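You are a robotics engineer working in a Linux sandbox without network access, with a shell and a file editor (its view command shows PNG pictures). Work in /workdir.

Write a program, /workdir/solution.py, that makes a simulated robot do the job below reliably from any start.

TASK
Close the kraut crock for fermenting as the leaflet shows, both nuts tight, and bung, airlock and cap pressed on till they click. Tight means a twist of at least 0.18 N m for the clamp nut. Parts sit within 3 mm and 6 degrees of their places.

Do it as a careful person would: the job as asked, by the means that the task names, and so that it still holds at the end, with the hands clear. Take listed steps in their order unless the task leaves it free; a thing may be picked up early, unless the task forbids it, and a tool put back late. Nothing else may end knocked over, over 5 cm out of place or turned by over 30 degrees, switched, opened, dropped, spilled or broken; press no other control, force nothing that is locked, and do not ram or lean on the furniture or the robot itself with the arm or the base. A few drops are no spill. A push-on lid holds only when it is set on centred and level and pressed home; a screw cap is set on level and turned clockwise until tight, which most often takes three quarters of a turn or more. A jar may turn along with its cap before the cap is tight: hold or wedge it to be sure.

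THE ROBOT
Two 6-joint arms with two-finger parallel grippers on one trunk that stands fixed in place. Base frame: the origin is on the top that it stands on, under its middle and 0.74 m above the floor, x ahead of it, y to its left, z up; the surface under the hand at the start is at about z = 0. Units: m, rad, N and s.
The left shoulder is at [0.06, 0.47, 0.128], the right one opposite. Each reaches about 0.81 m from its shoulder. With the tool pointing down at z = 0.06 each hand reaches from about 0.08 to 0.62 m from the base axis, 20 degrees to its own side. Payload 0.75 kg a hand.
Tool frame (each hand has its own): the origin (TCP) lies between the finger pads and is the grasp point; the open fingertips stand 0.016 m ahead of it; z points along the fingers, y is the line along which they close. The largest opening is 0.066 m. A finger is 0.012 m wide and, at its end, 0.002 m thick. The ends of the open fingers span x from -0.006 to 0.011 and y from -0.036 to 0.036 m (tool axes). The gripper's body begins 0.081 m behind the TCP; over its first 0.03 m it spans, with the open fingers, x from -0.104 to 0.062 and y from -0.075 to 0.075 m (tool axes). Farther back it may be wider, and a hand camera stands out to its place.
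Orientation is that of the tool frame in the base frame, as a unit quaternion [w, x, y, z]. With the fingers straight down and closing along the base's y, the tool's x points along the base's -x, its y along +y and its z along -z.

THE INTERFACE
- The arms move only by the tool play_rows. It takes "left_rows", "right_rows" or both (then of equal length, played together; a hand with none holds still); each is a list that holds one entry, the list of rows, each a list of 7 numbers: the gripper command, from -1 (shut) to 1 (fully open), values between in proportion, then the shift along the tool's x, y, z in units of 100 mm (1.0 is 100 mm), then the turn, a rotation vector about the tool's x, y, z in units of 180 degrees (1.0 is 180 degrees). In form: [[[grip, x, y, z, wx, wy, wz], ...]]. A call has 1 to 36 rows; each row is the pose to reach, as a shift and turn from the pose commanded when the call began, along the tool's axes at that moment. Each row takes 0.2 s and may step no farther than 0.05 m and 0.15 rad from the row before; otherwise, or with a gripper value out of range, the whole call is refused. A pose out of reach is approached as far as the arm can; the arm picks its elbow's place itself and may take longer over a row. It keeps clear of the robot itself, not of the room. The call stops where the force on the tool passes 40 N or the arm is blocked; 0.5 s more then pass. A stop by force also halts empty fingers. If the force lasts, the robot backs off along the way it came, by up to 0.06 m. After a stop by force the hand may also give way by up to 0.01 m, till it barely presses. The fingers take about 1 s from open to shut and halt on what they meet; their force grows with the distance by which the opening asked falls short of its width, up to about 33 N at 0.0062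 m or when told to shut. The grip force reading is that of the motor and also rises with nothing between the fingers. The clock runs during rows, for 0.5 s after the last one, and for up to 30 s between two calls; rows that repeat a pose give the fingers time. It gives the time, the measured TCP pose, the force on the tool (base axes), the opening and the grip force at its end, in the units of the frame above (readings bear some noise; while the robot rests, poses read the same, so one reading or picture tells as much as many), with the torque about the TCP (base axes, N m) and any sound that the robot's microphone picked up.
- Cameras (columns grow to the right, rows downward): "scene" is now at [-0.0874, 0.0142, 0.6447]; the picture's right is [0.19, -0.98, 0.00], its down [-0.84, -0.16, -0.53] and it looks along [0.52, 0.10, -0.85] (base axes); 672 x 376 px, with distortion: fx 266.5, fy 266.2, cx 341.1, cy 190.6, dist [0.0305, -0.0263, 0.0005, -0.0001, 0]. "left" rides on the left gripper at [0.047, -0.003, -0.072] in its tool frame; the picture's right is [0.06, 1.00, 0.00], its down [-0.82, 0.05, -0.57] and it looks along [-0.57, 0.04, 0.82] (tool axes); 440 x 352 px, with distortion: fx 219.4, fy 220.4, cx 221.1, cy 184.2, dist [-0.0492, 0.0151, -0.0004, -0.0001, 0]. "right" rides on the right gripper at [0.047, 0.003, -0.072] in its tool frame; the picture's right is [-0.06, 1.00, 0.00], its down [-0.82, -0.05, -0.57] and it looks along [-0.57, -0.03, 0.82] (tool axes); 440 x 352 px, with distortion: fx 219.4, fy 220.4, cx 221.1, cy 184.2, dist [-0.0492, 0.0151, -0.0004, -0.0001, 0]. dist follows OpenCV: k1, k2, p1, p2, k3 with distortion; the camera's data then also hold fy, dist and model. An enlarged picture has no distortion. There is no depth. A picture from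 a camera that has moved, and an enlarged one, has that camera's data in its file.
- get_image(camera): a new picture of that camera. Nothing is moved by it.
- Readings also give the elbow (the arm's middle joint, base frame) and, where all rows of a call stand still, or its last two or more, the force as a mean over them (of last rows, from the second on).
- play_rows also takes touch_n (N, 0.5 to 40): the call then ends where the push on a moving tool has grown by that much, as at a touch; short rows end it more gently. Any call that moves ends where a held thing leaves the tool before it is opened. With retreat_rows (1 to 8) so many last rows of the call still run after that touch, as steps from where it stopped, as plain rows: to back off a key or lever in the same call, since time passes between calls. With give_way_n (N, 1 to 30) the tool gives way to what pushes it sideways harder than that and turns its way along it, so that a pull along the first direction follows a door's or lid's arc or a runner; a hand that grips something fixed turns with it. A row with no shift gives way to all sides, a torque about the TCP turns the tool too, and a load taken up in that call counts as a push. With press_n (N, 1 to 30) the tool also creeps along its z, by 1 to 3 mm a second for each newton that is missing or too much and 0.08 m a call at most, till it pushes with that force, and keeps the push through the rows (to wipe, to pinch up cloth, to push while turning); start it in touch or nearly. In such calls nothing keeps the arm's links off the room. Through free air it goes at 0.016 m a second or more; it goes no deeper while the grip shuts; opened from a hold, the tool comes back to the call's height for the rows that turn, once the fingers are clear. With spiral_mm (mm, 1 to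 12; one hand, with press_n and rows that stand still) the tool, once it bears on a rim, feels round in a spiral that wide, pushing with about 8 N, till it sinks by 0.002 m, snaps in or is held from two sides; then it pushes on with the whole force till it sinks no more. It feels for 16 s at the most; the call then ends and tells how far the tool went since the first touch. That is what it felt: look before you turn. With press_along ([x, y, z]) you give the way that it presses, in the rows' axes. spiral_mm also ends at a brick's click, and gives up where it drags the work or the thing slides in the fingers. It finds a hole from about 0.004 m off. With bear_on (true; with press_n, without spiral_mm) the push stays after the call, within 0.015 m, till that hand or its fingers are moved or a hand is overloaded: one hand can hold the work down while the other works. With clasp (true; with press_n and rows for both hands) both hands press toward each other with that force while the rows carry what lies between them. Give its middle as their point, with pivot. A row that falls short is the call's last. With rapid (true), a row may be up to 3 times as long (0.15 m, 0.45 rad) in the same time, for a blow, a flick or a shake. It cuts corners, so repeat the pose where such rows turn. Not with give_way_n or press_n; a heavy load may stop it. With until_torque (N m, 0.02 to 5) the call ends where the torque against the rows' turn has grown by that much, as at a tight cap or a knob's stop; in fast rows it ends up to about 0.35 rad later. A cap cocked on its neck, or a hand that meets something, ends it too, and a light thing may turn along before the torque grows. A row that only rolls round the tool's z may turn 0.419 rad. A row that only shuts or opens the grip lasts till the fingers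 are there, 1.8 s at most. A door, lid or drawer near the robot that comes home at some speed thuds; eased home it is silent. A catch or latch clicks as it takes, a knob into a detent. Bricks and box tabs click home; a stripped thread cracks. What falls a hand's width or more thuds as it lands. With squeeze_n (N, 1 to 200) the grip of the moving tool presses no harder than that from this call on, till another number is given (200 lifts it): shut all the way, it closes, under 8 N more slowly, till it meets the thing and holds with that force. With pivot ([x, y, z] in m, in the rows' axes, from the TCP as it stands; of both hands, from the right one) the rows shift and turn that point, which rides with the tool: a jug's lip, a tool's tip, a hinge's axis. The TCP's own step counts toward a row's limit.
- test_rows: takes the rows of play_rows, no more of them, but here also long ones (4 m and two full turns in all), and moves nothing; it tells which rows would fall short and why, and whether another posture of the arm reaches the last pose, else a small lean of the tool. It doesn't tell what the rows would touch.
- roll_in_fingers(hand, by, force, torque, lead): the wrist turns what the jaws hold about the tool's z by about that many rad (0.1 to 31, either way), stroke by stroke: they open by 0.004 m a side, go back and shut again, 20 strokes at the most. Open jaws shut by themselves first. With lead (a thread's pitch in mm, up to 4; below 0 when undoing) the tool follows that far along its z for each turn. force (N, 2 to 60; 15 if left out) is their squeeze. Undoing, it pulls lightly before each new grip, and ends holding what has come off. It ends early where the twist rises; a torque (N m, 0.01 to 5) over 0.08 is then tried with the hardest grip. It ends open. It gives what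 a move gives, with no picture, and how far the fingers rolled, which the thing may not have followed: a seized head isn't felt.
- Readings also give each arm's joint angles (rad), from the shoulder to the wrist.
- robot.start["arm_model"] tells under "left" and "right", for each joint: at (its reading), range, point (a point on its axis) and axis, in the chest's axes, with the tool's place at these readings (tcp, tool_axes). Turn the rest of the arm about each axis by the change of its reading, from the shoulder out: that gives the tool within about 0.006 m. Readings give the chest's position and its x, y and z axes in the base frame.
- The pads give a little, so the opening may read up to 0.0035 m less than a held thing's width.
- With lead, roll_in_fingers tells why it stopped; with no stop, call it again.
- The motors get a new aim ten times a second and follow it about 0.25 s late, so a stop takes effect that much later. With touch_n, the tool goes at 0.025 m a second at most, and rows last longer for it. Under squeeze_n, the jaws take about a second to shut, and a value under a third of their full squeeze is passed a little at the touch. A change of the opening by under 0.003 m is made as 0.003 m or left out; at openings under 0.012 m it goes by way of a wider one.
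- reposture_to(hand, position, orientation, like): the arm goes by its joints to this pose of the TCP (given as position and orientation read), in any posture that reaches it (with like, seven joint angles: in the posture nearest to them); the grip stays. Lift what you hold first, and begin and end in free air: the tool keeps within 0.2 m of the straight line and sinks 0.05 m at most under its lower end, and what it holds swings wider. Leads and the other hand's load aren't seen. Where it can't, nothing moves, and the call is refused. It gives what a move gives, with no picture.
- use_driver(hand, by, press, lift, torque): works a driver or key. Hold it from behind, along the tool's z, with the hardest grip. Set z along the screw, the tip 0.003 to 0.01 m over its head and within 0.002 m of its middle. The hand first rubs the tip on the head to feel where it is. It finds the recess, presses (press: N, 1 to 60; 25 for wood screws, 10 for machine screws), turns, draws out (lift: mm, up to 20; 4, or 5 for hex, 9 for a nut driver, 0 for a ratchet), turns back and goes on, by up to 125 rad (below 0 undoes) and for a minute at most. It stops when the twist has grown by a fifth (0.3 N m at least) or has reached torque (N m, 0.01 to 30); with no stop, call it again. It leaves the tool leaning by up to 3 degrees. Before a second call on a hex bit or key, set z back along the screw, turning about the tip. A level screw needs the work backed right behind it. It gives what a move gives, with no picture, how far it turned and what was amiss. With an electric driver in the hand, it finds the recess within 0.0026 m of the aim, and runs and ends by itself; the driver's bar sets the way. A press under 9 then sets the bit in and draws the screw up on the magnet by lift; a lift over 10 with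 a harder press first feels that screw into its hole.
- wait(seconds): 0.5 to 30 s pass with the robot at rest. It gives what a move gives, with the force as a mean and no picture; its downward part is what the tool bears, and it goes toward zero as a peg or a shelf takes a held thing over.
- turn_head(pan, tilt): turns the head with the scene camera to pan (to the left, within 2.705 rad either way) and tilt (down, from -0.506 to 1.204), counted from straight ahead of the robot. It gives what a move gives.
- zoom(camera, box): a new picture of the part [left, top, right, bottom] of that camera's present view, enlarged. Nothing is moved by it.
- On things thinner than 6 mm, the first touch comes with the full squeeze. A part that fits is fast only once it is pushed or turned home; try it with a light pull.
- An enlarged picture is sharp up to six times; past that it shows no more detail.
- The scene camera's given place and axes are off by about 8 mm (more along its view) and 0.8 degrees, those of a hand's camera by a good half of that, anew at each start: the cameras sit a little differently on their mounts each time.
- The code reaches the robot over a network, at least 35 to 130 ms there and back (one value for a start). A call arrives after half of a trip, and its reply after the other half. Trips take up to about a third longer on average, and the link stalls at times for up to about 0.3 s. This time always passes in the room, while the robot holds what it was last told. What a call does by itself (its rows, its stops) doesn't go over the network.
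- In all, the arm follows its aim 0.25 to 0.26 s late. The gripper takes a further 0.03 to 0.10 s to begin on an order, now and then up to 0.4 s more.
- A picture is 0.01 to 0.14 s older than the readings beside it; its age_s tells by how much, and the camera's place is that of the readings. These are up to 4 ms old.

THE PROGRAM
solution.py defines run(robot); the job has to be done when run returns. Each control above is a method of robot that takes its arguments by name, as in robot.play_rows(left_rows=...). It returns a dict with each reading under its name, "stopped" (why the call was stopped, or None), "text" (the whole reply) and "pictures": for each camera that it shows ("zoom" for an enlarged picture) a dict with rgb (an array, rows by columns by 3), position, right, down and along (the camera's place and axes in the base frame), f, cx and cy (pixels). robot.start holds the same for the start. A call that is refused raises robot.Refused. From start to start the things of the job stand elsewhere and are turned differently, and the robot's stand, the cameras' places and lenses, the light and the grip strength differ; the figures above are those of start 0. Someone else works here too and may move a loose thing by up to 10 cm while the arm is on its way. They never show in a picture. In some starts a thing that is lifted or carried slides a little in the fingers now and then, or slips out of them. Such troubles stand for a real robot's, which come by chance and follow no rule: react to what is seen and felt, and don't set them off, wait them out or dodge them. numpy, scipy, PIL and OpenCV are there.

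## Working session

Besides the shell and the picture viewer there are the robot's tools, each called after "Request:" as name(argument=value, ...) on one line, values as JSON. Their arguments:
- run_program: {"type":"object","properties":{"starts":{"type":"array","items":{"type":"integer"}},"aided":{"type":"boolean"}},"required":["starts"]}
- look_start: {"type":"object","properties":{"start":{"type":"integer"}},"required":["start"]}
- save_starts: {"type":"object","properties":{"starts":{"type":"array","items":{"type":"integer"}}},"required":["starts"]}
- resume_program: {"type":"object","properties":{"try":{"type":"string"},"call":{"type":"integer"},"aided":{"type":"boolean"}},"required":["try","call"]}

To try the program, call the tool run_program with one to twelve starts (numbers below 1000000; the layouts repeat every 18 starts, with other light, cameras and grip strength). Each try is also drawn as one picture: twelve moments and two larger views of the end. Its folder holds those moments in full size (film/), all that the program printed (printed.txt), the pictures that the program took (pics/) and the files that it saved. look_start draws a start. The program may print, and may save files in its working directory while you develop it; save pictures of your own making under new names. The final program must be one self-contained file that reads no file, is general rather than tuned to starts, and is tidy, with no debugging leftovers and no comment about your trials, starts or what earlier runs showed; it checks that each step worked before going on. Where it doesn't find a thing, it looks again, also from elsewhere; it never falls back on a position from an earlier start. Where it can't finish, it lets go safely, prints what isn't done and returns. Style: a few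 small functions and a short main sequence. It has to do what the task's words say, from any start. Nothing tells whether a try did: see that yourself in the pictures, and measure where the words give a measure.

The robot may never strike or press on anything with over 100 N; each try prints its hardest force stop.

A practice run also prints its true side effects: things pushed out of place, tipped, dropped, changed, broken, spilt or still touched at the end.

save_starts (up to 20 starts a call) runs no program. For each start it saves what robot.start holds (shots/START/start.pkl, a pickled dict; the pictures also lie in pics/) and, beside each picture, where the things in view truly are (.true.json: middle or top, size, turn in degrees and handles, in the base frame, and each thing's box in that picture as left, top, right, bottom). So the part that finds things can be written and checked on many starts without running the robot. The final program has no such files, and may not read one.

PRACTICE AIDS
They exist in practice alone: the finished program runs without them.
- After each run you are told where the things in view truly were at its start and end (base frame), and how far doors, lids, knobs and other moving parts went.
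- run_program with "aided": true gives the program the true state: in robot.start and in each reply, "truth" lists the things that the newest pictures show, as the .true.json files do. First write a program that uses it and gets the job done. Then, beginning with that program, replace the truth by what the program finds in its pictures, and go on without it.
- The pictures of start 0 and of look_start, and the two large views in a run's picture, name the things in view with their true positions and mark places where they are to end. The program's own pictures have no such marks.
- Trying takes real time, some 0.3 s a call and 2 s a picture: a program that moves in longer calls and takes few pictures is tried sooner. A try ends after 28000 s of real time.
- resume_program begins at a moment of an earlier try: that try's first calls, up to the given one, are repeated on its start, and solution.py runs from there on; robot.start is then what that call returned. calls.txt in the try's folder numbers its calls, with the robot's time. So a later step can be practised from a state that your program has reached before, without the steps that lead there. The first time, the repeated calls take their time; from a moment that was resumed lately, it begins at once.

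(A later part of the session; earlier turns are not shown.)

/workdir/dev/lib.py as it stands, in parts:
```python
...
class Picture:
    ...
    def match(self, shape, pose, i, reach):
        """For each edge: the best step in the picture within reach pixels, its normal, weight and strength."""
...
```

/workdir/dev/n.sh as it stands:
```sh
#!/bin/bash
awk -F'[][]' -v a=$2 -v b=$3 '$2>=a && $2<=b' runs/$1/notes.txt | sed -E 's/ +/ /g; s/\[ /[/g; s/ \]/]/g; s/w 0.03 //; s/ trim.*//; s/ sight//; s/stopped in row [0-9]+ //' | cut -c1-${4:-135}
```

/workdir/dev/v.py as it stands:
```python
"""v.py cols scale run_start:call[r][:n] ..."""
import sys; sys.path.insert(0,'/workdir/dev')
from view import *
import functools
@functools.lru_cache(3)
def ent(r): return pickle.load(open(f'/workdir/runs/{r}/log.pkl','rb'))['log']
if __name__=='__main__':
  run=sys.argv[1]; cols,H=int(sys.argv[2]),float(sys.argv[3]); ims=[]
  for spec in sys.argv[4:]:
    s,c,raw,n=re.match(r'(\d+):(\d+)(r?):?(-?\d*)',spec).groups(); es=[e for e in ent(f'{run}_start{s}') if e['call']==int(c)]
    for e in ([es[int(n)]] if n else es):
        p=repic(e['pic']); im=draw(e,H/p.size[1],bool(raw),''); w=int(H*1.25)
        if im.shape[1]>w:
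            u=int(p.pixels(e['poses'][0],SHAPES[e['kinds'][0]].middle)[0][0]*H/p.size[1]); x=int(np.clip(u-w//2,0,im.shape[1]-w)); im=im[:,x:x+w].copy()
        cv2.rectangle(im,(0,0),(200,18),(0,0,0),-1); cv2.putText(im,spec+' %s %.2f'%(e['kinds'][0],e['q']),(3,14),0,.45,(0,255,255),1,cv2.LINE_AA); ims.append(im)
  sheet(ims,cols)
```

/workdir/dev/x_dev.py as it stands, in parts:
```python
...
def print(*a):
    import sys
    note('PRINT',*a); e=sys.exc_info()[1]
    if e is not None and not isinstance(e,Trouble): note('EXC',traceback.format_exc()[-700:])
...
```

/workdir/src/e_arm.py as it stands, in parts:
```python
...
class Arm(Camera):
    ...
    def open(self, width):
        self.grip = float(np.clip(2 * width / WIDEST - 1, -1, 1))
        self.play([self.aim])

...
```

```bash
cd /workdir; dev/n.sh 044_start136 1750 1960 170; grep -n "clicked" -A4 src/d_parts.py
```

```text
[1752] picked cap left cost 0.8 lean 2 w 39.0 [1.5 0.3 1.1 -0.3 -0.8 0.]
[1757] cap l 0.89 0.86 own 0.96/0.96 [0.6 -2.7 219.3] mis [2.2 18.2 1.5]
[1760] cap l 0.89 0.86 own 0.98/1.00 [0.1 -0.1 217.6] mis [0.6 16.2 0.2]
[1767] cap l 0.89 0.86 own 0.98/0.93 [-0.5 -0.7 201.8] mis [0.4 0.5 1.6]
[1773] cap l 0.91 0.88 own 0.96/0.98 [-0.3 -0.7 201.8] mis [0.1 0.6 0.4]
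[1779] cap l 0.85 0.86 own 0.98/0.97 [-0.5 -0.8 201.7] mis [0.4 0.5 0.7]
[1784] press 0 [0.2 -0.9 0.3] Fz 12.1
[1785] SOUND heard: snap
[1785] press 6 [-0.2 -0.5 -1.] Fz 6.4
[1786] SOUND heard: pop
[1786] press 12 [-0.8 -0.1 -1.2] Fz 16.7
[1787] SOUND heard: snap
[1787] press 18 [-0.3 -0.5 -1.3] Fz 32.4
[1788] SOUND heard: pop
[1792] cap l 0.73 0.86 own 1.00/0.96 [-0.2 -0.6 200.4] mis [0.4 -0.8 0.3]
[1798] cap l 0.73 0.87 own 1.00/0.96 [-0.2 -0.7 200.3] mis [0.4 -0.8 0.4]
[1804] press 0 [1. -0.8 -0.1] Fz 7.7
[1805] press 6 [0.9 -0.6 -0.7] Fz 12.4
[1806] press 12 [0.5 -0.2 -0.9] Fz 21.7
[1807] press 18 [0.5 -0.2 -1.1] Fz 34.5
[1808] STOP (left hand): the force on the tool passed its limit at 40 N (the readings are from after the 
[1814] cap l 0.74 0.84 own 1.00/0.97 [-0. -0.7 200.4] mis [0.5 -0.8 0.3]
[1820] cap l 0.74 0.87 own 1.00/0.97 [-0.1 -0.7 200.4] mis [0.4 -0.8 0.3]
[1825] press 0 [0.8 -1. -0.2] Fz 11.2
[1826] press 6 [0.5 -0.6 -0.5] Fz 22.0
[1827] press 12 [0.5 -0.7 -0.6] Fz 26.9
[1828] press 18 [-0.3 0.1 -0.9] Fz 33.9
[1829] STOP (left hand): the force on the tool passed its limit at 40 N (the readings are from after the 
[1835] cap l 0.74 0.86 own 1.00/0.96 [-0.1 -0.8 200.3] mis [0.4 -0.8 0.5]
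[1835] PRINT trying again: the cap did not click
[1858] picked cap left cost 1.9 lean 1 w 38.9 [-0.3 -0.4 0.5 0.2 1. 0.1]
[1862] cap l 0.83 0.75 own 1.00/1.00 [-0.9 -0.5 225.6] mis [0.4 24.2 0.4]
[1866] cap l 0.85 0.78 own 0.98/1.00 [0.7 -1.5 215.8] mis [1.2 14.5 0.3]
[1875] cap l 0.89 0.85 own 0.96/1.00 [-0.3 -0.7 206.6] mis [0.2 5.3 0.]
[1886] cap l 0.89 0.9 own 0.96/0.98 [-0.2 -0.6 201.6] mis [0.2 0.4 0.8]
[1893] cap l 0.87 0.89 own 0.88/0.96 [-0.3 -0.5 201.8] mis [0.1 0.5 0.4]
[1898] press 0 [1.1 0. 0.4] Fz 12.0
[1899] press 6 [1.4 0.9 -0.1] Fz 13.1
[1900] press 12 [2.3 2.5 -0.9] Fz 26.8
[1901] press 18 [2.1 2.9 -1.1] Fz 32.0
[1902] STOP (left hand): the force on the tool passed its limit at 40 N (the readings are from after the 
[1908] cap l 0.87 0.88 own 0.86/0.98 [-0.1 -0.4 201.8] mis [0.3 0.5 0.2]
[1914] cap l 0.88 0.89 own 0.86/0.98 [-0.1 -0.4 201.8] mis [0.3 0.6 0.4]
[1920] press 0 [1.4 -1. 0.4] Fz 12.5
[1921] press 6 [2.4 1.3 -0.5] Fz 24.3
[1922] press 12 [2.5 1.6 -0.8] Fz 24.2
[1923] press 18 [2.3 1.6 -1.] Fz 27.4
[1924] press 26 [2.1 1.8 -1.5] Fz 35.8
[1929] cap l 0.87 0.88 own 0.88/0.98 [-0.1 -0.5 201.7] mis [0.3 0.5 0.2]
[1936] cap l 0.87 0.89 own 0.90/0.98 [-0.1 -0.6 201.6] mis [0.2 0.5 0.4]
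[1939] press 0 [1.1 -0.6 2.] Fz 6.5
[1940] press 6 [1.5 1. 0.1] Fz 18.1
[1941] press 12 [2.4 2.2 -0.9] Fz 32.3
[1942] press 18 [2.5 2.2 -1.1] Fz 33.2
[1943] press 26 [1.9 2.5 -1.3] Fz 37.5
[1948] cap l 0.87 0.88 own 1.00/0.98 [-0. -0.5 201.6] mis [0.3 0.5 0.3]
[1948] PRINT trying again: the cap did not click
180:    def clicked(self):
181-        """Whether more push fits were heard going home than coming loose."""
182-        return self.sounds.count('snap') > self.sounds.count('pop')
183-
184-    def move_crock(self, motion):
```

```bash
cd /workdir; dev/n.sh 044_start131 2290 2460 170; echo; dev/n.sh 044_start129 1560 1660 170;  echo; dev/n.sh 044_start130 1580 1790 170
```

```text
[2311] picked cup right cost 5.5 lean 49 w 31.8 [-1.3 -1.1 0.1 -1.1 0.8 -0.5]
[2317] cup r 0.92 0.84 own 0.90/0.67 [1.1 1.5 202.7] mis [1.6 30. 3.7]
[2321] cup r 0.92 0.84 own 0.89/0.62 [1. 0.1 199.4] mis [0.4 26.7 0.6]
[2330] cup r 0.92 0.83 own 0.88/0.62 [1.2 0.4 181.1] mis [0.7 8.2 0.5]
[2331] press 0 [-0.1 1.3 1.1] Fz 10.2
[2332] press 6 [0.1 1.3 0.8] Fz 13.2
[2333] SOUND heard: snap
[2333] press 12 [0. 0.9 -0.3] Fz 28.5
[2334] SOUND heard: pop
[2340] cup r 0.94 0.83 own 0.89/0.69 [0.4 0.1 174.2] mis [0.7 1.1 0.3]
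[2347] cup r 0.88 0.82 own 0.83/0.63 [0.3 -0.3 174.1] mis [0.6 0.9 0.4]
[2354] press 0 [1.8 1.6 6.4] Fz 13.4
[2355] press 6 [-0.2 1.7 4.9] Fz 20.4
[2356] SOUND heard: snap
[2356] press 12 [-0. -0.4 -13.7] Fz 11.2
[2357] SOUND heard: pop
[2361] cup r 0.9 0.81 own 0.86/0.68 [0.3 0. 174.2] mis [0.6 1. 0.4]
[2367] cup r 0.89 0.82 own 0.85/0.65 [0.3 -0.1 174.1] mis [0.6 0.9 0.4]
[2370] press 0 [0.6 1.6 6.6] Fz 11.7
[2371] press 6 [0.9 -1.1 5.] Fz 10.1
[2372] press 12 [-2.3 -2.2 -13.4] Fz 16.0
[2373] press 18 [-2. -2.4 -30.1] Fz 13.3
[2374] SOUND heard: snap
[2374] STOP (right hand): the held thing left the tool
[2377] SOUND heard: pop
[2380] failed cup [48. 2. 129. 0. 19. 0. 3. 19. 67. 212. 30. 30. 37. 5.] [209. 2. 135. 0. 24. 0. 27. 126. 105. 230. 34. 33. 37. 18.]
[2380] PRINT trying again: the cup is not seen at the crock
[2406] picked cup left cost 5.7 lean 41 w 32.0 [-1.6 0.6 -0.2 0.8 2.4 0.3]
[2410] cup l 0.51 0.78 own 0.28/0.40 [0.8 1.4 204.5] mis [1.6 31.5 8.2]
[2413] cup l 0.55 0.76 own 0.46/0.61 [1.1 -5.6 197.7] mis [5.4 24.7 11.6]
[2421] cup l 0.71 0.77 own 0.67/0.23 [2.4 1.1 193.2] mis [2.1 20.2 1.8]
[2429] cup l 0.55 0.76 own 0.35/0.13 [1.1 -2.6 193.1] mis [2.3 20. 8.5]
[2440] cup l 0.64 0.77 own 0.39/0.25 [0.3 -2.5 183.9] mis [2.2 10.7 2.9]
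[2441] press 0 [-0.3 -1.5 11.1] Fz -3.8
[2442] press 6 [0. -1.6 10.8] Fz 22.0
[2443] press 12 [0. -2. 10.5] Fz 14.1
[2444] STOP (left hand): the force on the tool passed its limit at 40 N (the readings are from after the 
[2452] failed cup [45. 7. 92. 0. 54. 53. 0. 13. 68. 201. 33. 18. 37. 0.] [198. 10. 99. 0. 57. 57. 28. 113. 104. 233. 35. 18. 37. 19.]
[2452] PRINT trying again: the cup is not seen at the crock

[1567] picked cup left cost 5.4 lean 50 w 32.0 [-0.3 0.6 0.1 1. 0.2 0.1]
[1573] cup l 0.87 0.82 own 0.80/0.60 [-0.5 -2. 206.4] mis [1.1 33.3 0.2]
[1576] cup l 0.86 0.82 own 0.79/0.63 [-0.2 -1.1 198.2] mis [0.7 25.1 0.1]
[1584] cup l 0.87 0.83 own 0.79/0.60 [-1.4 -1. 184.7] mis [0.5 11.6 0.9]
[1585] press 0 [0.1 -0.2 1.2] Fz 8.3
[1586] press 6 [-0.1 -0.5 1.1] Fz 20.4
[1587] SOUND heard: snap
[1587] press 12 [-0.4 -0.4 0.4] Fz 24.1
[1588] SOUND heard: pop
[1594] cup l 0.93 0.85 own 0.90/0.75 [-1. -0.8 174.5] mis [0.5 1. 0.4]
[1601] cup l 0.9 0.85 own 0.86/0.73 [-0.9 -0.9 174.2] mis [0.3 0.8 0.1]
[1606] press 0 [0.6 -1.1 4.6] Fz 11.3
[1607] press 6 [-0.7 -1. 3.6] Fz 21.7
[1608] press 12 [-1.5 2.1 -15.9] Fz 11.8
[1609] press 18 [-3.5 4.2 -32.1] Fz 13.1
[1610] STOP (left hand): the held thing left the tool
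[1616] failed cup [24. 10. 126. 0. 18. 38. 4. 5. 85. 210. 46. 34. 35. 0.] [223. 10. 154. 0. 20. 38. 13. 133. 121. 243. 50. 35. 36. 17.]
[1616] PRINT trying again: the cup is not seen at the crock
[1638] PRINT trying again: missed the cup
[1654] PRINT trying again: the cup is not where it was

[1583] cup l 0.79 0.88 own 0.70/0.53 [-1.6 -0.1 203.3] mis [0.9 30.3 0.2]
[1586] cup l 0.78 0.88 own 0.69/0.56 [-1.5 0.5 197.4] mis [0.7 24.3 0.5]
[1593] cup l 0.85 0.87 own 0.77/0.23 [-0.4 0.4 183.1] mis [0.3 10. 1.6]
[1594] press 0 [0. -0.6 1.3] Fz 9.0
[1595] press 6 [-0.1 -0.6 0.8] Fz 15.6
[1596] SOUND heard: snap
[1596] press 12 [-0.5 -0.1 -0.3] Fz 20.4
[1597] SOUND heard: pop
[1603] cup l 0.91 0.88 own 0.89/0.66 [-0.2 0.1 174.4] mis [0.9 1. 1.]
[1609] cup l 0.91 0.89 own 0.89/0.74 [-0.2 0.2 174.4] mis [0.8 1. 0.8]
[1614] press 0 [0.4 -0.3 2.5] Fz 12.8
[1615] press 6 [-0.1 -0.2 1.7] Fz 19.4
[1616] SOUND heard: snap
[1616] press 12 [0.2 0. 0.7] Fz 25.7
[1621] cup l 0.92 0.89 own 0.91/0.76 [-0.2 0.1 173.3] mis [0.6 0.3 0.8]
[1621] == saved cup 2201 s cpu 275
[1643] picked bell right cost 2.4 lean 19 w 21.0 [-0. -0.2 -0.2 -0.2 0. 0.2]
[1675] picked bell left cost 0.8 lean 9 w 20.8 [0.2 -0. -0.6 -0.3 0.3 -0.1]
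[1680] bell l 0.9 0.9 own 1.00/0.66 [-1.7 0.1 229.9] mis [1. 46.7 0.7]
[1683] bell l 0.92 0.91 own 1.00/0.73 [0.8 -0.4 227.3] mis [1.7 44.1 0.1]
[1691] bell l 0.9 0.9 own 1.00/0.56 [-2. 1.2 211.5] mis [1.7 28.3 0.6]
[1700] bell l 0.82 0.89 own 1.00/1.00 [-2.1 1.8 183.3] mis [2.2 -0. 0.3]
[1700] == saved bell 2300 s cpu 292
[1721] picked cap right cost 2.2 lean 1 w 38.8 [0.5 0.7 0.7 -0.1 -0.2 -0.3]
[1755] picked cap left cost 1.3 lean 9 w 38.8 [0. -0.2 0.8 0.2 -0.1 0.3]
[1759] cap l 0.89 0.89 own 1.00/0.94 [-1.4 1. 221.4] mis [1.1 20.1 0.5]
[1762] cap l 0.89 0.89 own 0.96/1.00 [-1.2 0.3 215.7] mis [1. 14.6 0.2]
[1774] cap l 0.89 0.89 own 0.98/1.00 [-0.7 0.4 201.4] mis [0.6 0.2 0.4]
[1776] SOUND heard: snap
[1780] cap l 0.87 0.9 own 0.92/1.00 [-0.6 0.6 201.8] mis [0.4 0.7 0.4]
[1780] == saved cap 2386 s cpu 307
```

```bash
cd /workdir; cat dev/mv.py; python3 dev/mv.py 044_start136 1779 1830; tail -30 runs/044_start136/printed.txt; ls runs/044_start136
```

```text
import sys; sys.path.insert(0,'/workdir/dev')
from util import *
run,a,b=sys.argv[1],int(sys.argv[2]),int(sys.argv[3])
for m in pickle.load(open(f'/workdir/runs/{run}/log.pkl','rb'))['moves']:
    if a<=m['call']<=b:
        if 'side' not in m: print(m['call'],m['name']); continue
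        s=m['side']; r=m['reply']; I=lambda v,k=1e3:' '.join('%d'%round(x*k) for x in v)
        print(m['call'],s[0],m['rows'],'p',I(m['tool'][:3,3]),'| q',I(m['q'],100),'| aim-q',I(m['aim']-m['q']),'| sag',I(m['sag']),'| F',I(r[s+'_force'],1),'w',I([r[s+'_grip_width']]),(r.get('stopped') or '')[-60:])
1780 l 1 p 420 151 249 | q -74 34 103 0 166 -2 | aim-q 1 -41 -4 0 4 -2 | sag 2 -6 10 -3 -4 1 | F 18 -17 9 w 0 
1781 l 3 p 420 153 238 | q -74 33 109 0 162 0 | aim-q -1 -46 7 3 -8 -2 | sag 2 -6 10 -3 -4 1 | F 17 -16 8 w 0 
1782 l 15 p 419 154 235 | q -74 33 111 0 161 -1 | aim-q 0 -26 0 1 -5 -1 | sag 2 -6 8 -3 -3 -2 | F -4 4 -5 w 0 
1783 l 15 p 419 153 234 | q -74 33 111 0 160 -1 | aim-q 0 -27 -3 3 -1 -1 | sag 2 -6 8 -3 -6 -3 | F 2 -1 -3 w 0 
1784 l 7 p 420 152 223 | q -74 32 115 0 156 -1 | aim-q 0 -30 8 2 -8 0 | sag 2 -6 8 -3 -6 -3 | F 14 -14 12 w 0 
1785 l 3 p 419 153 222 | q -74 32 116 0 156 -1 | aim-q 1 11 9 1 3 0 | sag 2 -6 8 -3 -6 -3 | F -6 5 6 w 0 
1786 l 3 p 419 153 222 | q -74 32 116 0 156 -1 | aim-q 0 28 19 4 -2 -3 | sag 2 -6 8 -3 -6 -3 | F -5 4 17 w 0 
1787 l 3 p 419 153 221 | q -74 32 116 0 156 -1 | aim-q 0 47 24 2 4 -2 | sag 2 -6 8 -3 -6 -3 | F 3 -2 32 w 0 
1788 l 2 p 419 152 222 | q -74 32 116 0 156 -1 | aim-q 1 -28 5 1 -7 -1 | sag 2 -6 8 -3 -6 -3 | F 2 -2 3 w 0 
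1789 l 5 p 418 155 257 | q -74 34 101 1 170 -1 | aim-q 1 -6 -12 0 -2 -1 | sag 2 -6 8 -3 -6 -3 | F -15 15 -11 w 0 
1790 l 1 p 418 155 257 | q -74 34 101 1 169 -1 | aim-q 1 -6 -12 0 -1 -1 | sag 2 -4 4 -3 -7 -3 | F 5 -5 5 w 54 
1793 l 1 p 418 155 257 | q -74 34 101 1 169 -1 | aim-q 1 -5 -14 0 0 -1 | sag 2 -4 4 -3 -7 -3 | F 4 -4 4 w 50 
1795 l 2 p 420 153 254 | q -74 34 103 0 167 -1 | aim-q 0 -26 8 -2 -9 -2 | sag 2 -4 4 -3 -7 -3 | F 9 -10 8 w 50 
1796 l 1 p 420 153 254 | q -74 34 102 0 167 -1 | aim-q 0 -27 8 -1 -10 -2 | sag 2 -4 6 -3 -5 -3 | F 10 -9 8 w 54 
1799 l 1 p 420 153 253 | q -74 34 103 0 167 -1 | aim-q 0 -27 6 -1 -8 -2 | sag 2 -4 6 -3 -5 -3 | F 0 0 -1 w 0 
1800 l 3 p 420 152 238 | q -74 33 109 1 161 -1 | aim-q -2 -45 3 -4 -2 -1 | sag 2 -4 6 -3 -5 -3 | F 18 -16 8 w 0 
1801 l 15 p 419 154 237 | q -74 33 110 0 161 -1 | aim-q -1 -24 0 0 -4 -2 | sag 1 -5 5 -3 -1 -3 | F 5 -5 4 w 0 
1802 l 15 p 419 153 232 | q -74 33 112 0 160 -1 | aim-q -1 -27 -6 0 2 -2 | sag 1 -5 8 -3 -6 -3 | F 2 -2 0 w 0 
1803 l 15 p 419 153 234 | q -74 33 111 0 161 -1 | aim-q -1 -26 -7 0 1 -2 | sag 1 -5 3 -3 -1 -3 | F 3 -3 0 w 0 
1804 l 7 p 420 152 223 | q -74 33 115 0 157 -1 | aim-q 0 -32 5 -1 -4 -1 | sag 1 -5 3 -3 -1 -3 | F 12 -11 8 w 0 
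1805 l 3 p 420 153 222 | q -74 32 115 0 156 -1 | aim-q -2 6 13 1 1 -2 | sag 1 -5 3 -3 -1 -3 | F 0 0 12 w 0 
1806 l 3 p 420 153 222 | q -74 33 115 0 156 -1 | aim-q -1 25 20 0 1 -2 | sag 1 -5 3 -3 -1 -3 | F 2 -2 22 w 0 
1807 l 3 p 420 153 222 | q -74 32 115 0 156 -1 | aim-q -1 44 26 0 3 -2 | sag 1 -5 3 -3 -1 -3 | F 6 -5 34 w 0 
1808 play_rows
1809 reposture_to
1810 l 2 p 419 153 223 | q -74 32 115 0 157 -1 | aim-q 1 -26 -4 -3 -1 -3 | sag 1 -5 3 -3 -1 -3 | F 8 -8 5 w 0 
1811 l 5 p 418 155 257 | q -74 34 101 0 169 -1 | aim-q -5 -3 -20 4 5 -3 | sag 1 -5 3 -3 -1 -3 | F -15 15 -11 w 0 
1812 l 1 p 418 155 257 | q -74 34 102 0 169 -1 | aim-q -5 -2 -21 4 5 -3 | sag -1 -2 -2 -2 -1 -3 | F 4 -3 4 w 54 
1815 l 1 p 418 155 257 | q -74 34 101 0 169 -1 | aim-q -5 -3 -20 5 4 -3 | sag -1 -2 -2 -2 -1 -3 | F 5 -4 4 w 50 
1817 l 2 p 420 152 252 | q -74 34 103 0 166 -1 | aim-q -3 -24 -3 3 1 0 | sag -1 -2 -2 -2 -1 -3 | F 12 -9 10 w 50 
1818 l 1 p 419 152 252 | q -74 34 104 1 166 -1 | aim-q -2 -22 -7 2 0 0 | sag 0 -2 -3 -1 3 -3 | F -6 5 -6 w 54 
1821 l 1 p 420 152 253 | q -74 34 103 1 167 -1 | aim-q -1 -24 -3 -2 -4 -1 | sag 0 -2 -3 -1 3 -3 | F -2 1 -3 w 0 
1822 l 3 p 419 153 239 | q -74 33 109 0 162 -1 | aim-q 2 -44 2 -4 -6 -2 | sag 0 -2 -3 -1 3 -3 | F 18 -16 8 w 0 
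1823 l 15 p 418 153 237 | q -74 32 111 0 161 -1 | aim-q -1 -20 -7 2 0 -4 | sag -1 -3 -1 0 1 -3 | F 5 -4 2 w 0 
1824 l 15 p 419 153 235 | q -74 33 111 0 160 -1 | aim-q 0 -26 0 1 -6 -1 | sag 0 -3 3 0 -4 -3 | F 4 -4 2 w 0 
1825 l 7 p 420 152 223 | q -74 32 115 0 156 -1 | aim-q 0 -30 5 1 -7 -1 | sag 0 -3 3 0 -4 -3 | F 13 -12 11 w 0 
1826 l 3 p 420 153 222 | q -74 32 116 0 155 -1 | aim-q -1 13 7 2 3 -1 | sag 0 -3 3 0 -4 -3 | F 8 -7 22 w 0 
1827 l 3 p 420 153 222 | q -74 32 117 0 155 -1 | aim-q -1 35 8 2 12 -2 | sag 0 -3 3 0 -4 -3 | F 5 -5 27 w 0 
1828 l 3 p 419 153 222 | q -74 31 117 1 155 -1 | aim-q 0 54 14 0 9 -2 | sag 0 -3 3 0 -4 -3 | F 2 -2 34 w 0 
1829 play_rows
1830 reposture_to
EXC Trouble('too many tries')
calls.txt
film
film.png
log.pkl
notes.txt
pics
printed.txt
solution.py
state_again1.pkl
state_bell.pkl
state_bung.pkl
state_chk1.pkl
state_chk2.pkl
state_cup.pkl
state_exc.pkl
state_grid.pkl
state_lid.pkl
state_ready.pkl
state_run1.pkl
state_run2.pkl
state_seal.pkl
state_start1.pkl
state_stone1.pkl
state_stone2.pkl
state_tight1.pkl
state_tight2.pkl
```

```bash
cd /workdir; dev/n.sh 044_start136 1490 1750 170; dev/n.sh 044_start136 1960 3100 170 | grep -E 'cap l|PRINT|picked' | awk 'NR%2==0' | head -70
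```

```text
[1494] bung l 0.92 0.88 own 0.87/0.87 [-0.6 -0.7 149.7] mis [0.5 0.4 0.2]
[1500] bung l 0.93 0.88 own 0.90/0.87 [-0.7 -0.7 149.8] mis [0.5 0.4 0.3]
[1505] press 0 [1.3 -0.9 4.5] Fz 6.8
[1506] press 6 [0.6 -0.5 0.4] Fz 11.4
[1507] press 12 [0.5 -0.4 0.1] Fz 23.5
[1508] SOUND heard: snap
[1508] STOP (left hand): the force on the tool passed its limit at 40 N (the readings are from after the 
[1514] bung l 0.91 0.88 own 0.89/0.88 [-0.4 -0.7 148.6] mis [0.2 -0.8 0.1]
[1514] == saved bung 2028 s cpu 233
[1536] picked cup right cost 7.8 lean 22 w 31.8 [-0.7 -0.3 0.1 0.2 -0.7 0.7]
[1571] picked cup left cost 5.4 lean 49 w 31.8 [-1. -0.3 -1.4 0.1 0.6 -0.2]
[1577] cup l 0.9 0.81 own 0.87/0.54 [0.4 1.2 209.] mis [1.9 36. 0.9]
[1580] cup l 0.88 0.82 own 0.83/0.58 [0.6 -0.9 197.1] mis [1. 24.1 0.5]
[1591] cup l 0.89 0.82 own 0.84/0.57 [-0.9 -1.2 184.6] mis [0.9 11.6 0.7]
[1592] press 0 [0.2 -0.5 1.2] Fz 8.3
[1593] SOUND heard: snap
[1593] press 6 [-0.3 -0.7 -0.4] Fz 19.9
[1594] press 12 [-0.4 -0.9 -0.5] Fz 23.0
[1601] cup l 0.93 0.84 own 0.90/0.70 [-0.3 -0.5 173.2] mis [0. 0.2 0.4]
[1601] == saved cup 2170 s cpu 265
[1626] picked bell right cost 1.4 lean 10 w 20.8 [-0.4 -0.5 -0.8 0.4 -0.1 -0.1]
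[1662] picked bell left cost 0.4 lean 10 w 20.7 [-1.2 -0.8 3.6 -0.2 -0.1 0.1]
[1666] bell l 0.92 0.84 own 1.00/1.00 [-1.1 0.3 229.4] mis [1.2 46.3 0.5]
[1668] bell l 0.92 0.86 own 1.00/1.00 [-0.7 0.3 229.6] mis [1.1 46.4 0.5]
[1677] bell l 0.87 0.86 own 1.00/0.37 [-2.8 -1.4 208.7] mis [2.5 25.6 0.9]
[1680] bell l 0.92 0.86 own 1.00/1.00 [-2. -1.5 219.3] mis [1.9 36.2 1.1]
[1683] bell l 0.91 0.85 own 1.00/1.00 [-0.1 -1.2 224.] mis [0.6 40.9 0.7]
[1691] bell l 0.87 0.86 own 1.00/0.52 [-1. -0.4 211.3] mis [0.7 28.2 0.7]
[1698] bell l 0.85 0.86 own 1.00/1.00 [-0.5 -0.8 183.2] mis [0.4 -0.1 0.2]
[1698] == saved bell 2299 s cpu 288
[1720] picked cap right cost 1.6 lean 2 w 38.7 [4.1 2.2 1.8 0.7 -1.3 0.4]
[1973] cap l 0.91 0.76 own 0.95/1.00 [-2.4 1.1 220.8] mis [2.7 19.5 1.7]
[1983] cap l 0.89 0.82 own 0.96/0.96 [-0.5 -0.9 205.1] mis [0.6 3.9 0.]
[1995] cap l 0.87 0.88 own 0.89/0.96 [-0.1 -0.5 201.7] mis [0.2 0.4 0.2]
[2017] cap l 0.86 0.89 own 0.86/0.96 [-0.2 -0.5 201.7] mis [0.2 0.5 0.2]
[2038] cap l 0.87 0.88 own 0.88/0.96 [-0.2 -0.5 201.8] mis [0.2 0.5 0.2]
[2051] PRINT trying again: the cap did not click
[2079] cap l 0.92 0.78 own 0.96/1.00 [-1.9 -0.2 221.3] mis [1.6 20. 0.8]
[2091] cap l 0.9 0.82 own 0.93/1.00 [0.3 -0.6 204.3] mis [0.6 3. 0.8]
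[2103] cap l 0.87 0.88 own 1.00/0.96 [-0.2 -0.2 201.8] mis [0.4 0.6 0.4]
[2122] cap l 0.89 0.87 own 1.00/0.98 [-0.1 -0.2 201.9] mis [0.5 0.7 0.4]
[2143] cap l 0.9 0.89 own 1.00/0.99 [-0.1 -0.1 201.9] mis [0.5 0.7 0.4]
[2157] PRINT trying again: the cap did not click
[2184] cap l 0.74 0.74 own 0.97/0.89 [-1. 0.7 220.] mis [1.4 18.8 1.5]
[2190] cap l 0.77 0.79 own 0.96/0.82 [-0.5 -0.2 211.3] mis [0.4 10.1 0.5]
[2204] cap l 0.87 0.89 own 0.98/0.98 [-0.3 -0.7 201.5] mis [0.4 0.4 0.4]
[2224] cap l 0.86 0.89 own 0.98/0.98 [-0.3 -0.7 201.5] mis [0.2 0.3 0.4]
[2244] cap l 0.85 0.88 own 0.98/0.97 [-0.3 -0.7 201.4] mis [0.2 0.2 0.3]
[2264] cap l 0.86 0.88 own 0.98/0.98 [-0.2 -0.7 201.4] mis [0.3 0.2 0.3]
[2287] picked cap left cost 3.4 lean 19 w 38.9 [-0.3 0.2 -0.3 0.1 0.3 -0.]
[2294] cap l 0.94 0.8 own 0.98/0.60 [-0.5 -0.7 214.7] mis [0.1 13.4 0.8]
[2311] cap l 0.99 0.87 own 1.00/1.00 [-0.4 -0.5 201.8] mis [0.2 0.9 0.5]
[2335] cap l 0.93 0.88 own 0.96/0.97 [-0.1 -0.2 202.] mis [0.5 0.8 0.1]
[2356] cap l 0.72 0.87 own 0.95/0.98 [-0.2 -0.3 200.9] mis [0.3 -0.2 0.9]
[2375] cap l 0.72 0.87 own 0.96/0.98 [-0.1 -0.3 200.8] mis [0.3 -0.3 0.4]
[2401] picked cap left cost 3.7 lean 1 w 38.9 [-0. 0.4 2. 0.3 -0.2 -0.]
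[2408] cap l 0.87 0.8 own 0.96/1.00 [-0.6 0.2 215.5] mis [1.1 14.2 0.2]
[2423] cap l 0.87 0.89 own 0.89/0.97 [-0. -0.6 201.6] mis [0.3 0.4 0.8]
[2444] cap l 0.84 0.87 own 0.96/0.97 [-0.1 -0.5 201.7] mis [0.2 0.4 0.5]
[2465] cap l 0.91 0.89 own 0.96/0.97 [-0.2 -0.3 201.9] mis [0.3 0.7 0.7]
[2485] cap l 0.89 0.88 own 0.96/0.97 [-0.1 -0.3 201.9] mis [0.4 0.6 0.4]
[2507] picked cap left cost 4.5 lean 19 w 39.0 [-0.5 -0.2 0.3 0.1 1.2 0.1]
[2514] cap l 0.74 0.79 own 0.98/0.90 [-0.3 -1. 218.7] mis [0.2 17.6 0.3]
[2528] cap l 0.86 0.89 own 1.00/0.97 [-0.2 -0.5 201.7] mis [0.1 0.5 0.7]
[2548] cap l 0.86 0.88 own 0.98/1.00 [-0.2 -0.5 201.7] mis [0.1 0.5 0.3]
[2568] cap l 0.87 0.88 own 1.00/1.00 [-0.4 -0.6 201.6] mis [0.1 0.4 0.1]
[2589] cap l 0.86 0.87 own 0.97/0.97 [-0.2 -0.5 201.7] mis [0.1 0.5 0.3]
[2612] picked cap left cost 5.2 lean 20 w 38.9 [-0. 0.7 5.7 0. 0.4 -0.2]
[2618] cap l 0.96 0.8 own 1.00/1.00 [-0.5 -0.8 221.3] mis [0.1 19.8 0.5]
[2634] cap l 0.98 0.89 own 1.00/0.98 [-0.1 -0.7 201.6] mis [0.2 0.3 0.2]
[2656] cap l 0.86 0.89 own 1.00/0.98 [-0.3 -0.7 201.5] mis [0.2 0.3 0.4]
[2676] cap l 0.85 0.89 own 1.00/0.98 [-0.3 -0.8 201.4] mis [0.3 0.2 0.5]
[2698] cap l 0.86 0.88 own 1.00/0.97 [-0.2 -0.8 201.5] mis [0.4 0.3 0.4]
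[2724] picked cap left cost 5.2 lean 20 w 39.1 [0.2 0.4 3. 0.1 -0.2 -0.6]
[2731] cap l 0.95 0.8 own 1.00/0.98 [-0.2 0.2 215.9] mis [0.8 14.6 0.4]
[2747] cap l 1.0 0.89 own 1.00/0.99 [-0.2 -0.7 201.5] mis [0.2 0.3 0.2]
[2768] cap l 0.7 0.88 own 1.00/0.97 [-0.4 -0.6 200.4] mis [0.2 -0.7 0.4]
[2787] cap l 0.98 0.88 own 1.00/0.98 [-0.4 -0.6 201.6] mis [0.1 0.3 0.4]
[2808] cap l 0.98 0.88 own 1.00/0.97 [-0.2 -0.8 201.6] mis [0.5 0.6 0.5]
[2833] picked cap left cost 5.8 lean 30 w 39.0 [0.1 -0.2 -0.9 0. 0.6 0.5]
[2842] cap l 0.75 0.79 own 1.00/1.00 [-0.8 -2. 213.6] mis [1.5 12.3 0.4]
[2859] cap l 0.87 0.82 own 1.00/0.96 [-0.6 -1.2 203.7] mis [0.9 2.3 0.4]
[2872] cap l 0.86 0.88 own 1.00/1.00 [-0.4 -0.7 201.6] mis [0.4 0.6 0.6]
[2894] cap l 0.87 0.88 own 1.00/1.00 [-0.3 -0.7 201.5] mis [0.5 0.4 0.5]
[2913] cap l 0.87 0.88 own 1.00/1.00 [-0.3 -0.6 201.5] mis [0.5 0.5 0.6]
[2928] PRINT trying again: the cap did not click
[2957] cap l 0.97 0.8 own 0.98/1.00 [-1. -2.3 220.] mis [1.7 18.6 0.6]
[2967] cap l 0.98 0.81 own 1.00/1.00 [0.1 -0.8 211.2] mis [0.4 10. 0.2]
[2977] cap l 0.98 0.88 own 1.00/0.96 [-0.2 -0.3 201.8] mis [0.3 0.6 0.3]
[2999] cap l 0.88 0.88 own 1.00/0.98 [-0.2 -0.8 201.5] mis [0.3 0.3 0.5]
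[3019] cap l 0.86 0.88 own 1.00/0.97 [-0.1 -0.7 201.5] mis [0.2 0.2 0.6]
[3038] cap l 0.84 0.87 own 1.00/0.98 [-0.2 -0.4 200.3] mis [0.3 -0.6 0.4]
```

```bash
cd /workdir; cat dev/z.py | head -30; grep -n -i -E "snap|pop|heard" runs/044_start136/calls.txt | head; sed -n 1783,1790p runs/044_start136/calls.txt | cut -c1-200; python3 dev/z.py 044 4 380 50 136:1760:1 136:1862:1 136:1866:1 136:2079:1 136:1760:0 136:1862:0 136:1866:0 136:2079:0
```

```text
"""z.py run cols size radius_mm start:call[r]:n ... crops round first body"""
import sys; sys.path.insert(0,'/workdir/dev')
from v import *
run=sys.argv[1]; cols,H,R=int(sys.argv[2]),int(sys.argv[3]),float(sys.argv[4]); ims=[]
for spec in sys.argv[5:]:
    s,c,raw,n=re.match(r'(\d+):(\d+)(r?):?(-?\d*)',spec).groups(); es=[e for e in ent(f'{run}_start{s}') if e['call']==int(c)]
    for e in ([es[int(n)]] if n else es):
        p=repic(e['pic']); uv,z=p.pixels(e['poses'][0],SHAPES[e['kinds'][0]].middle); r=R*MM*p.f/float(z); k=H/2/r
        M=np.array([[k,0,H/2-k*uv[0]],[0,k,H/2-k*uv[1]]])
        im=cv2.warpAffine((255*(p.rgb[...,::-1]/255.)**.65).astype(np.uint8),M,(H,H),flags=cv2.INTER_CUBIC)
        if not raw:
            B=[(SHAPES[a],T) for a,T in zip(e['kinds'],e['poses'])]; D=p.depths(B)
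            for j,(sh,T) in enumerate(B):
                for u,v in p.pixels(T,sh.points[p.visible(sh,T,D)])[0]@M[:,:2].T+M[:,2]: cv2.circle(im,(int(u*8),int(v*8)),8,(0,255,0) if j else (255,0,255),-1,cv2.LINE_AA,3)
        cv2.putText(im,spec,(3,14),0,.45,(0,255,255),1,cv2.LINE_AA); ims.append(im)
sheet(ims,cols)
1783 3158.4 s play_rows
1784 3160.4 s play_rows
1785 3161.6 s play_rows
1786 3162.8 s play_rows
1787 3164.1 s play_rows
1788 3165.3 s play_rows
1789 3166.9 s play_rows
1790 3169.2 s play_rows
```

View /workdir/tmp/a.png

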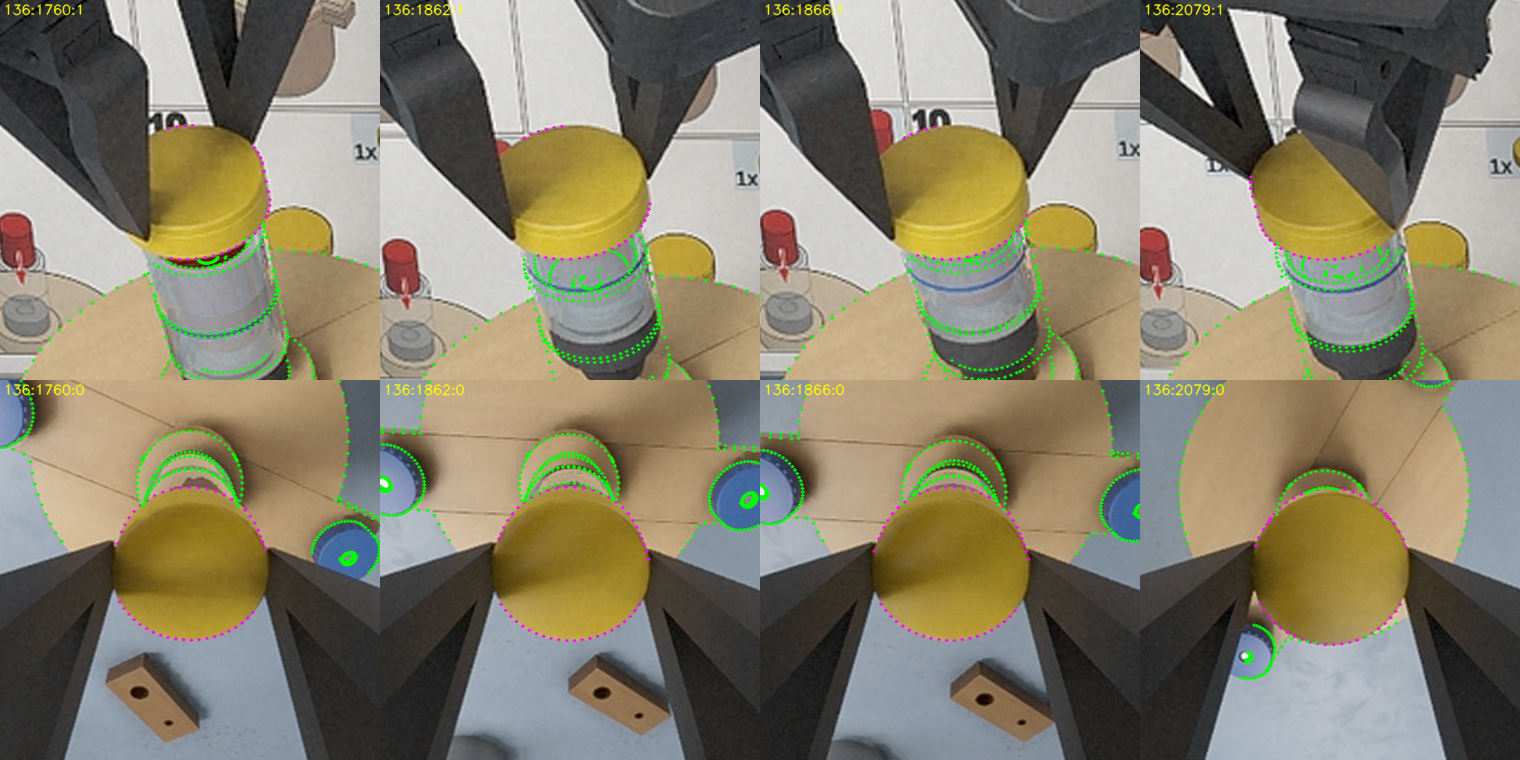

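```bash
cd /workdir; cat > tmp/snaps.py <<'E'
import glob,re,sys
for f in sorted(glob.glob('runs/0[34]*_start*/notes.txt')):
    out=[];kind='?';cur=None;pend=[]
    for l in open(f):
        m=re.match(r'\[(\d+)\]\s+(.*)',l)
        if not m: continue
        c,t=int(m[1]),m[2]
        k=re.match(r'sight (\w+) ([lr])',t)
        if k: kind=k[1]
        p=re.match(r'press (\d+) \[(.*)\] Fz (\S+)',t)
        if p:
            if p[1]=='0': out.append(f'\n   {c} {kind}:')
            out.append(f"{p[1]}({float(p[3]):.0f},{float(p[2].split()[2]):.1f})"+''.join(pend)); pend=[]
        elif 'SOUND' in t and ('snap' in t or 'pop' in t): pend.append('*'+t.split('heard:')[-1].strip().upper()+f'@{c}')
        elif 'STOP' in t and '40 N' in t or 'STOP' in t and 'limit' in t: out.append('STOP'+''.join(pend)); pend=[]
        elif pend and k: out.append('relax'+''.join(pend)); pend=[]
    s=' '.join(out)
    if 'POP' in s: print(f.split('/')[1],s[:1100])
E
python3 tmp/snaps.py
```

```text
034_start14 
   1651 bung: 0(10,1.8) 6(19,0.7) 10(23,0.7) 14(28,0.6) 18(26,0.6)*SNAP@1655 
   1739 cup: 0(-9,7.0) 6(7,0.5) 10(28,-0.3)*SNAP@1741 14(29,-0.4) relax*POP@1743 
   1762 cup: 0(13,2.3) 6(12,2.0) 10(19,1.2)*SNAP@1764 STOP 
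   2105 cap: 0(12,1.8) 6(11,1.1)*SNAP@2106 10(10,1.0) 14(15,1.0)
034_start16 STOP 
   1700 bung: 0(7,0.3) 6(22,-0.1) 10(21,-0.1) 14(20,-1.1)*SNAP@1703 
   1745 cup: 0(9,0.9) 6(13,0.6) 10(22,-0.4)*SNAP@1747 14(20,-0.5) relax*POP@1795 
   1854 cap: 0(15,0.8) 6(14,0.1)*SNAP@1855 10(26,-0.9) 14(15,-1.0) 18(24,-1.1) 22(38,-1.2) STOP 
   1877 cap: 0(14,-0.5) 6(14,-0.4) 10(23,-0.5) STOP 
   1900 cap: 0(13,-0.6) 6(9,-0.4) 10(8,-0.1) 14(17,-0.2) 18(16,-0.1) STOP 
   1936 cap: 0(9,-0.1) 6(24,-0.8) 10(26,-0.8) 14(30,-0.8) 18(29,-0.7) STOP 
   1956 cap: 0(14,-0.6) 6(14,-0.5) 10(24,-0.5) 14(31,-0.7) STOP 
   1975 cap: 0(13,-0.9) 6(13,-0.8) 10(30,-0.8) 14(30,-0.8) 18(25,-1.0) STOP 
   2009 cap: 0(13,-0.9) 6(8,-0.4) 10(20,-0.5) 14(28,-0.5) 18(30,-0.5) STOP 
   2030 cap: 0(12,-0.5) 6(5,-0.5) 10(26,-0.5) 14(31,-0.6) STOP 
   2049 cap: 0(11,-0.6) 6(13,-0.4) 10(31,-0.5) 14(25,-0.5) 18(27,-0.6) 22(34,-0.6) 25(33,-0.6) 
   2082 cap: 0(15,0.4) 6(24,-0.1) 10(30,-0.5) 14(28,-0.8) 18(36,-0.8) 22(32,-0.8) STOP 
   2103 cap: 0(10,0.1) 6(14,-0.5) 10(30,-0.5) STOP 
   2121 cap: 0(14,0.6) 6(24,0.2) 10(30,-0.5) STOP 
   2157 cap: 0(13,-0.8) 6(24,-0.8) 10(30,-0.8) 14(31,-0.9) 18(23,-0.7) ST
034_start6 
   1876 bung: 0(9,3.7) 6(17,2.9) 10(19,2.1)*SNAP@1878 14(29,2.0) 
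   1967 cup: 0(8,0.6) 6(9,0.4) 10(18,0.3) 14(20,-0.6)*SNAP@1970 
   2133 cap: 0(5,3.8) 6(9,2.5)*SNAP@2134 10(21,2.3) 14(20,2.2)*POP@2136 18(25,2.1)*SNAP@2137
034_start7 
   972 bung: 0(6,3.2) 6(10,1.0) 10(20,0.8) 14(31,0.0)*SNAP@975 
   1027 cup: 0(10,1.6) 6(18,1.2) 10(20,0.3)*SNAP@1029 14(22,0.2) relax*POP@1102*SNAP@1103 relax*POP@1174 
   1187 cap: 0(12,1.0) 6(19,-0.5)*SNAP@1188 10(28,-0.6) 14(19,-0.6) 18(28,-0.7) 22(40,-0.8) STOP 
   1209 cap: 0(7,0.5) 6(19,-0.5) 10(25,-0.5) 14(35,-0.6) 18(28,-0.6) STOP 
   1229 cap: 0(8,0.5) 6(12,-0.6) 10(24,-0.7) 14(31,-0.9) 18(34,-1.0) STOP 
   1264 cap: 0(8,3.4) 6(17,-0.4) 10(13,-0.5) 14(32,-0.7) STOP 
   1284 cap: 0(8,0.7) 6(6,-0.5) 10(22,-0.8) 14(32,-0.8) 18(18,-0.8) STOP 
   1306 cap: 0(10,-0.6) 6(11,-0.9) 10(21,-1.0) STOP 
   1337 cap: 0(11,-0.3) 6(13,-0.5) 10(24,-0.6) 14(35,-0.7) 18(22,-0.7) 22(34,-1.0) STOP 
   1358 cap: 0(8,1.5) 6(10,-0.5) 10(18,-0.7) 14(31,-0.8) STOP 
   1379 cap: 0(13,-0.3) 6(11,-0.5) 10(23,-0.6) 14(35,-0.7) 18(23,-0.7) STOP 
   1413 cap: 0(9,0.8) 6(7,-0.5) 10(18,-0.6) 14(26,-0.7) STOP 
   1432 cap: 0(10,-0.4) 6(7,-0.7) 10(26,-0.9) 14(35,-0.9) 18(28,-1.1) STOP 
   1451 cap: 0(4,-0.7) 6(10,-0.9) 10(23,-1.0) 14(31,-1.1) 18(18,-1.1) 22(30,-1.2) STOP 
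   1485 cap: 0(12,-0.6) 6(10,-0.8) 1
038_start20 
   1545 bung: 0(6,4.2) 6(23,1.3) 12(25,1.2)*SNAP@1547 
   1763 cup: 0(12,0.9) 6(23,0.8) 12(29,0.1)*SNAP@1765 relax*POP@1766 
   1783 cup: 0(5,2.7) 6(12,1.7) 12(23,0.9)*SNAP@1785 
   1971 cap: 0(12,2.3) 6(24,1.2) 12(31,1.1)*SNAP@1973
038_start33 
   1619 bung: 0(11,4.1) 6(23,3.0) 12(14,2.7)*SNAP@1621 
   1666 cup: 0(6,1.8) 6(20,0.6) 12(25,-0.4)*SNAP@1668 relax*POP@1793 
   1829 cap: 0(13,5.6) 6(16,3.8)*SNAP@1830 12(31,2.9) 18(35,2.5)*SNAP@1832
038_start40 STOP STOP STOP 
   1876 bung: 0(6,1.9) 6(23,0.6) 12(24,0.3)*SNAP@1878 
   1952 cup: 0(5,1.1) 6(20,0.4) 12(21,-0.5)*SNAP@1954 relax*POP@1955 
   1975 cup: 0(12,2.6) 6(15,1.8) 12(34,1.1)*SNAP@1977 
   2154 cap: 0(12,2.0) 6(25,0.6)*SNAP@2155 12(32,0.5)
038_start47 
   1551 bung: 0(6,1.7) 6(22,0.0) 12(19,-0.1) 18(25,-1.0)*SNAP@1554 
   1597 cup: 0(10,2.1) 6(19,1.4) 12(19,0.4)*SNAP@1599 
   1779 cap: 0(10,0.9) 6(20,-0.5)*SNAP@1780 12(12,-0.7)*POP@1781 STOP*SNAP@1782
038_start48 
   1440 bung: 0(6,2.7) 6(17,1.1) 12(21,1.0) STOP*SNAP@1443 
   1491 cup: 0(7,1.6) 6(19,1.2) 12(24,0.4)*SNAP@1493 relax*POP@1494*SNAP@1496 
   1631 cap: 0(11,1.0) 6(17,-0.1)*SNAP@1632 12(26,-0.2)
038_start67 
   1476 bung: 0(9,3.9) 6(13,2.6) 12(14,2.2)*SNAP@1478 
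   1554 cup: 0(6,1.3) 6(19,0.8) 12(24,-0.6)*SNAP@1556 relax*POP@1712*SNAP@1713 
   1727 cap: 0(12,3.8) 6(14,2.6)*SNAP@1728 12(28,2.4)
040_start109 
   1509 bung: 0(12,3.1) 6(18,2.0) 12(31,1.6)*SNAP@1511 
   1612 cup: 0(5,5.9) 6(17,1.1) 12(22,-0.1)*SNAP@1614 relax*POP@1615*SNAP@1617 
   1778 cap: 0(13,3.2) 6(20,1.7)*SNAP@1779 12(24,1.7)
040_start110 
   1341 bung: 0(6,1.8) 6(18,0.6) 12(23,0.4)*SNAP@1343 
   1424 cup: 0(7,1.4) 6(19,0.9) 12(24,-0.4)*SNAP@1426 relax*POP@1427 
   1450 cup: 0(12,2.8) 6(14,2.3) 12(29,1.1)*SNAP@1452 
   1596 cap: 0(13,1.9) 6(17,0.7)*SNAP@1597 12(27,0.7)
040_start115 
   1199 bung: 0(5,2.3) 6(14,0.8) 12(30,-0.3)*SNAP@1201 
   1246 cup: 0(8,0.9) 6(17,0.4) 12(14,-0.8)*SNAP@1248 relax*POP@1250*SNAP@1251 
   1429 cap: 0(8,1.9) 6(18,-1.4)*SNAP@1430 12(28,-1.7)
042_start116 relax*POP@2150
044_start129 
   1506 bung: 0(8,3.1) 6(22,1.9) 12(32,1.8)*SNAP@1508 
   1585 cup: 0(8,1.2) 6(20,1.1) 12(24,0.4)*SNAP@1587 relax*POP@1588 
   1606 cup: 0(11,4.6) 6(22,3.6) 12(12,-15.9) 18(13,-32.1) 
   1734 cup: 0(10,6.6) 6(21,0.9) 12(18,0.3)*SNAP@1736 
   1917 cap: 0(12,3.8) 6(13,2.8)*SNAP@1918 12(18,2.9)
044_start130 
   1482 bung: 0(5,3.4) 6(22,0.9) 12(23,0.2)*SNAP@1484 
   1594 cup: 0(9,1.3) 6(16,0.8) 12(20,-0.3)*SNAP@1596 relax*POP@1597 
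   1614 cup: 0(13,2.5) 6(19,1.7) 12(26,0.7)*SNAP@1616 relax*SNAP@1776
044_start131 
   2252 bung: 0(10,5.3) 6(15,4.4) 12(29,3.3)*SNAP@2254 
   2331 cup: 0(10,1.1) 6(13,0.8) 12(28,-0.3)*SNAP@2333 relax*POP@2334 
   2354 cup: 0(13,6.4) 6(20,4.9) 12(11,-13.7)*SNAP@2356 relax*POP@2357 
   2370 cup: 0(12,6.6) 6(10,5.0) 12(16,-13.4) 18(13,-30.1) relax*SNAP@2374*POP@2377 
   2441 cup: 0(-4,11.1) 6(22,10.8) 12(14,10.5) STOP 
   3105 cup: 0(4,3.3) 6(15,0.9) 12(17,0.6) 18(27,-0.6)*SNAP@3108 
   3238 cap: 0(12,6.0) 6(19,4.6)*SNAP@3239 12(28,4.4)
044_start136 
   1505 bung: 0(7,4.5) 6(11,0.4) 12(24,0.1) STOP*SNAP@1508 
   1592 cup: 0(8,1.2) 6(20,-0.4)*SNAP@1593 12(23,-0.5) 
   1784 cap: 0(12,0.3) 6(6,-1.0)*SNAP@1785 12(17,-1.2)*POP@1786 18(32,-1.3)*SNAP@1787 relax*POP@1788 
   1804 cap: 0(8,-0.1) 6(12,-0.7) 12(22,-0.9) 18(34,-1.1) STOP 
   1825 cap: 0(11,-0.2) 6(22,-0.5) 12(27,-0.6) 18(34,-0.9) STOP 
   1898 cap: 0(12,0.4) 6(13,-0.1) 12(27,-0.9) 18(32,-1.1) STOP 
   1920 cap: 0(12,0.4) 6(24,-0.5) 12(24,-0.8) 18(27,-1.0) 26(36,-1.5) 
   1939 cap: 0(6,2.0) 6(18,0.1) 12(32,-0.9) 18(33,-1.1) 26(38,-1.3) 
   2001 cap: 0(12,0.4) 6(12,-0.0) 12(17,-0.7) 18(24,-1.1) STOP 
   2022 cap: 0(12,0.4) 6(23,-0.5) 12(14,-1.3) 18(33,-1.5) STOP 
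   2042 cap: 0(11,0.7) 6(21,-0.5) 12(25,-0.9) STOP 
   2107 cap: 0(12,0.9) 6(16,0.4) 12(24,-0.1) STOP 
   2127 cap: 0(12,0.9) 6(22,0.0) 12(26,-0.7) 18(36,-1.1) STOP 
   2148 cap: 0(8,1.0) 6(22,0.2) 12(24,-0.5) STOP 
   2214 cap: 0(12,0.7) 6(23,-0.6) 12(25,-0.8) 18(22,-1.1) STOP 
   2235 cap: 0(13,0.4) 6(22,-0.3) 12(27,-0.8) STOP 
   2254 cap: 0(12,0.5) 6(20,-0.5) 12(22,-0.8) 18(27,-1.0) STOP 
   2326 cap: 0(11,0.7) 6
044_start139 
   1410 bung: 0(8,3.1) 6(11,1.7) 12(24,1.3)*SNAP@1412 
   1492 cup: 0(8,1.4) 6(20,1.0) 12(14,-0.2)*SNAP@1494 relax*POP@1495*SNAP@1497 
   1672 cap: 0(11,3.2) 6(15,1.7)*SNAP@1673 12(25,1.5)
```

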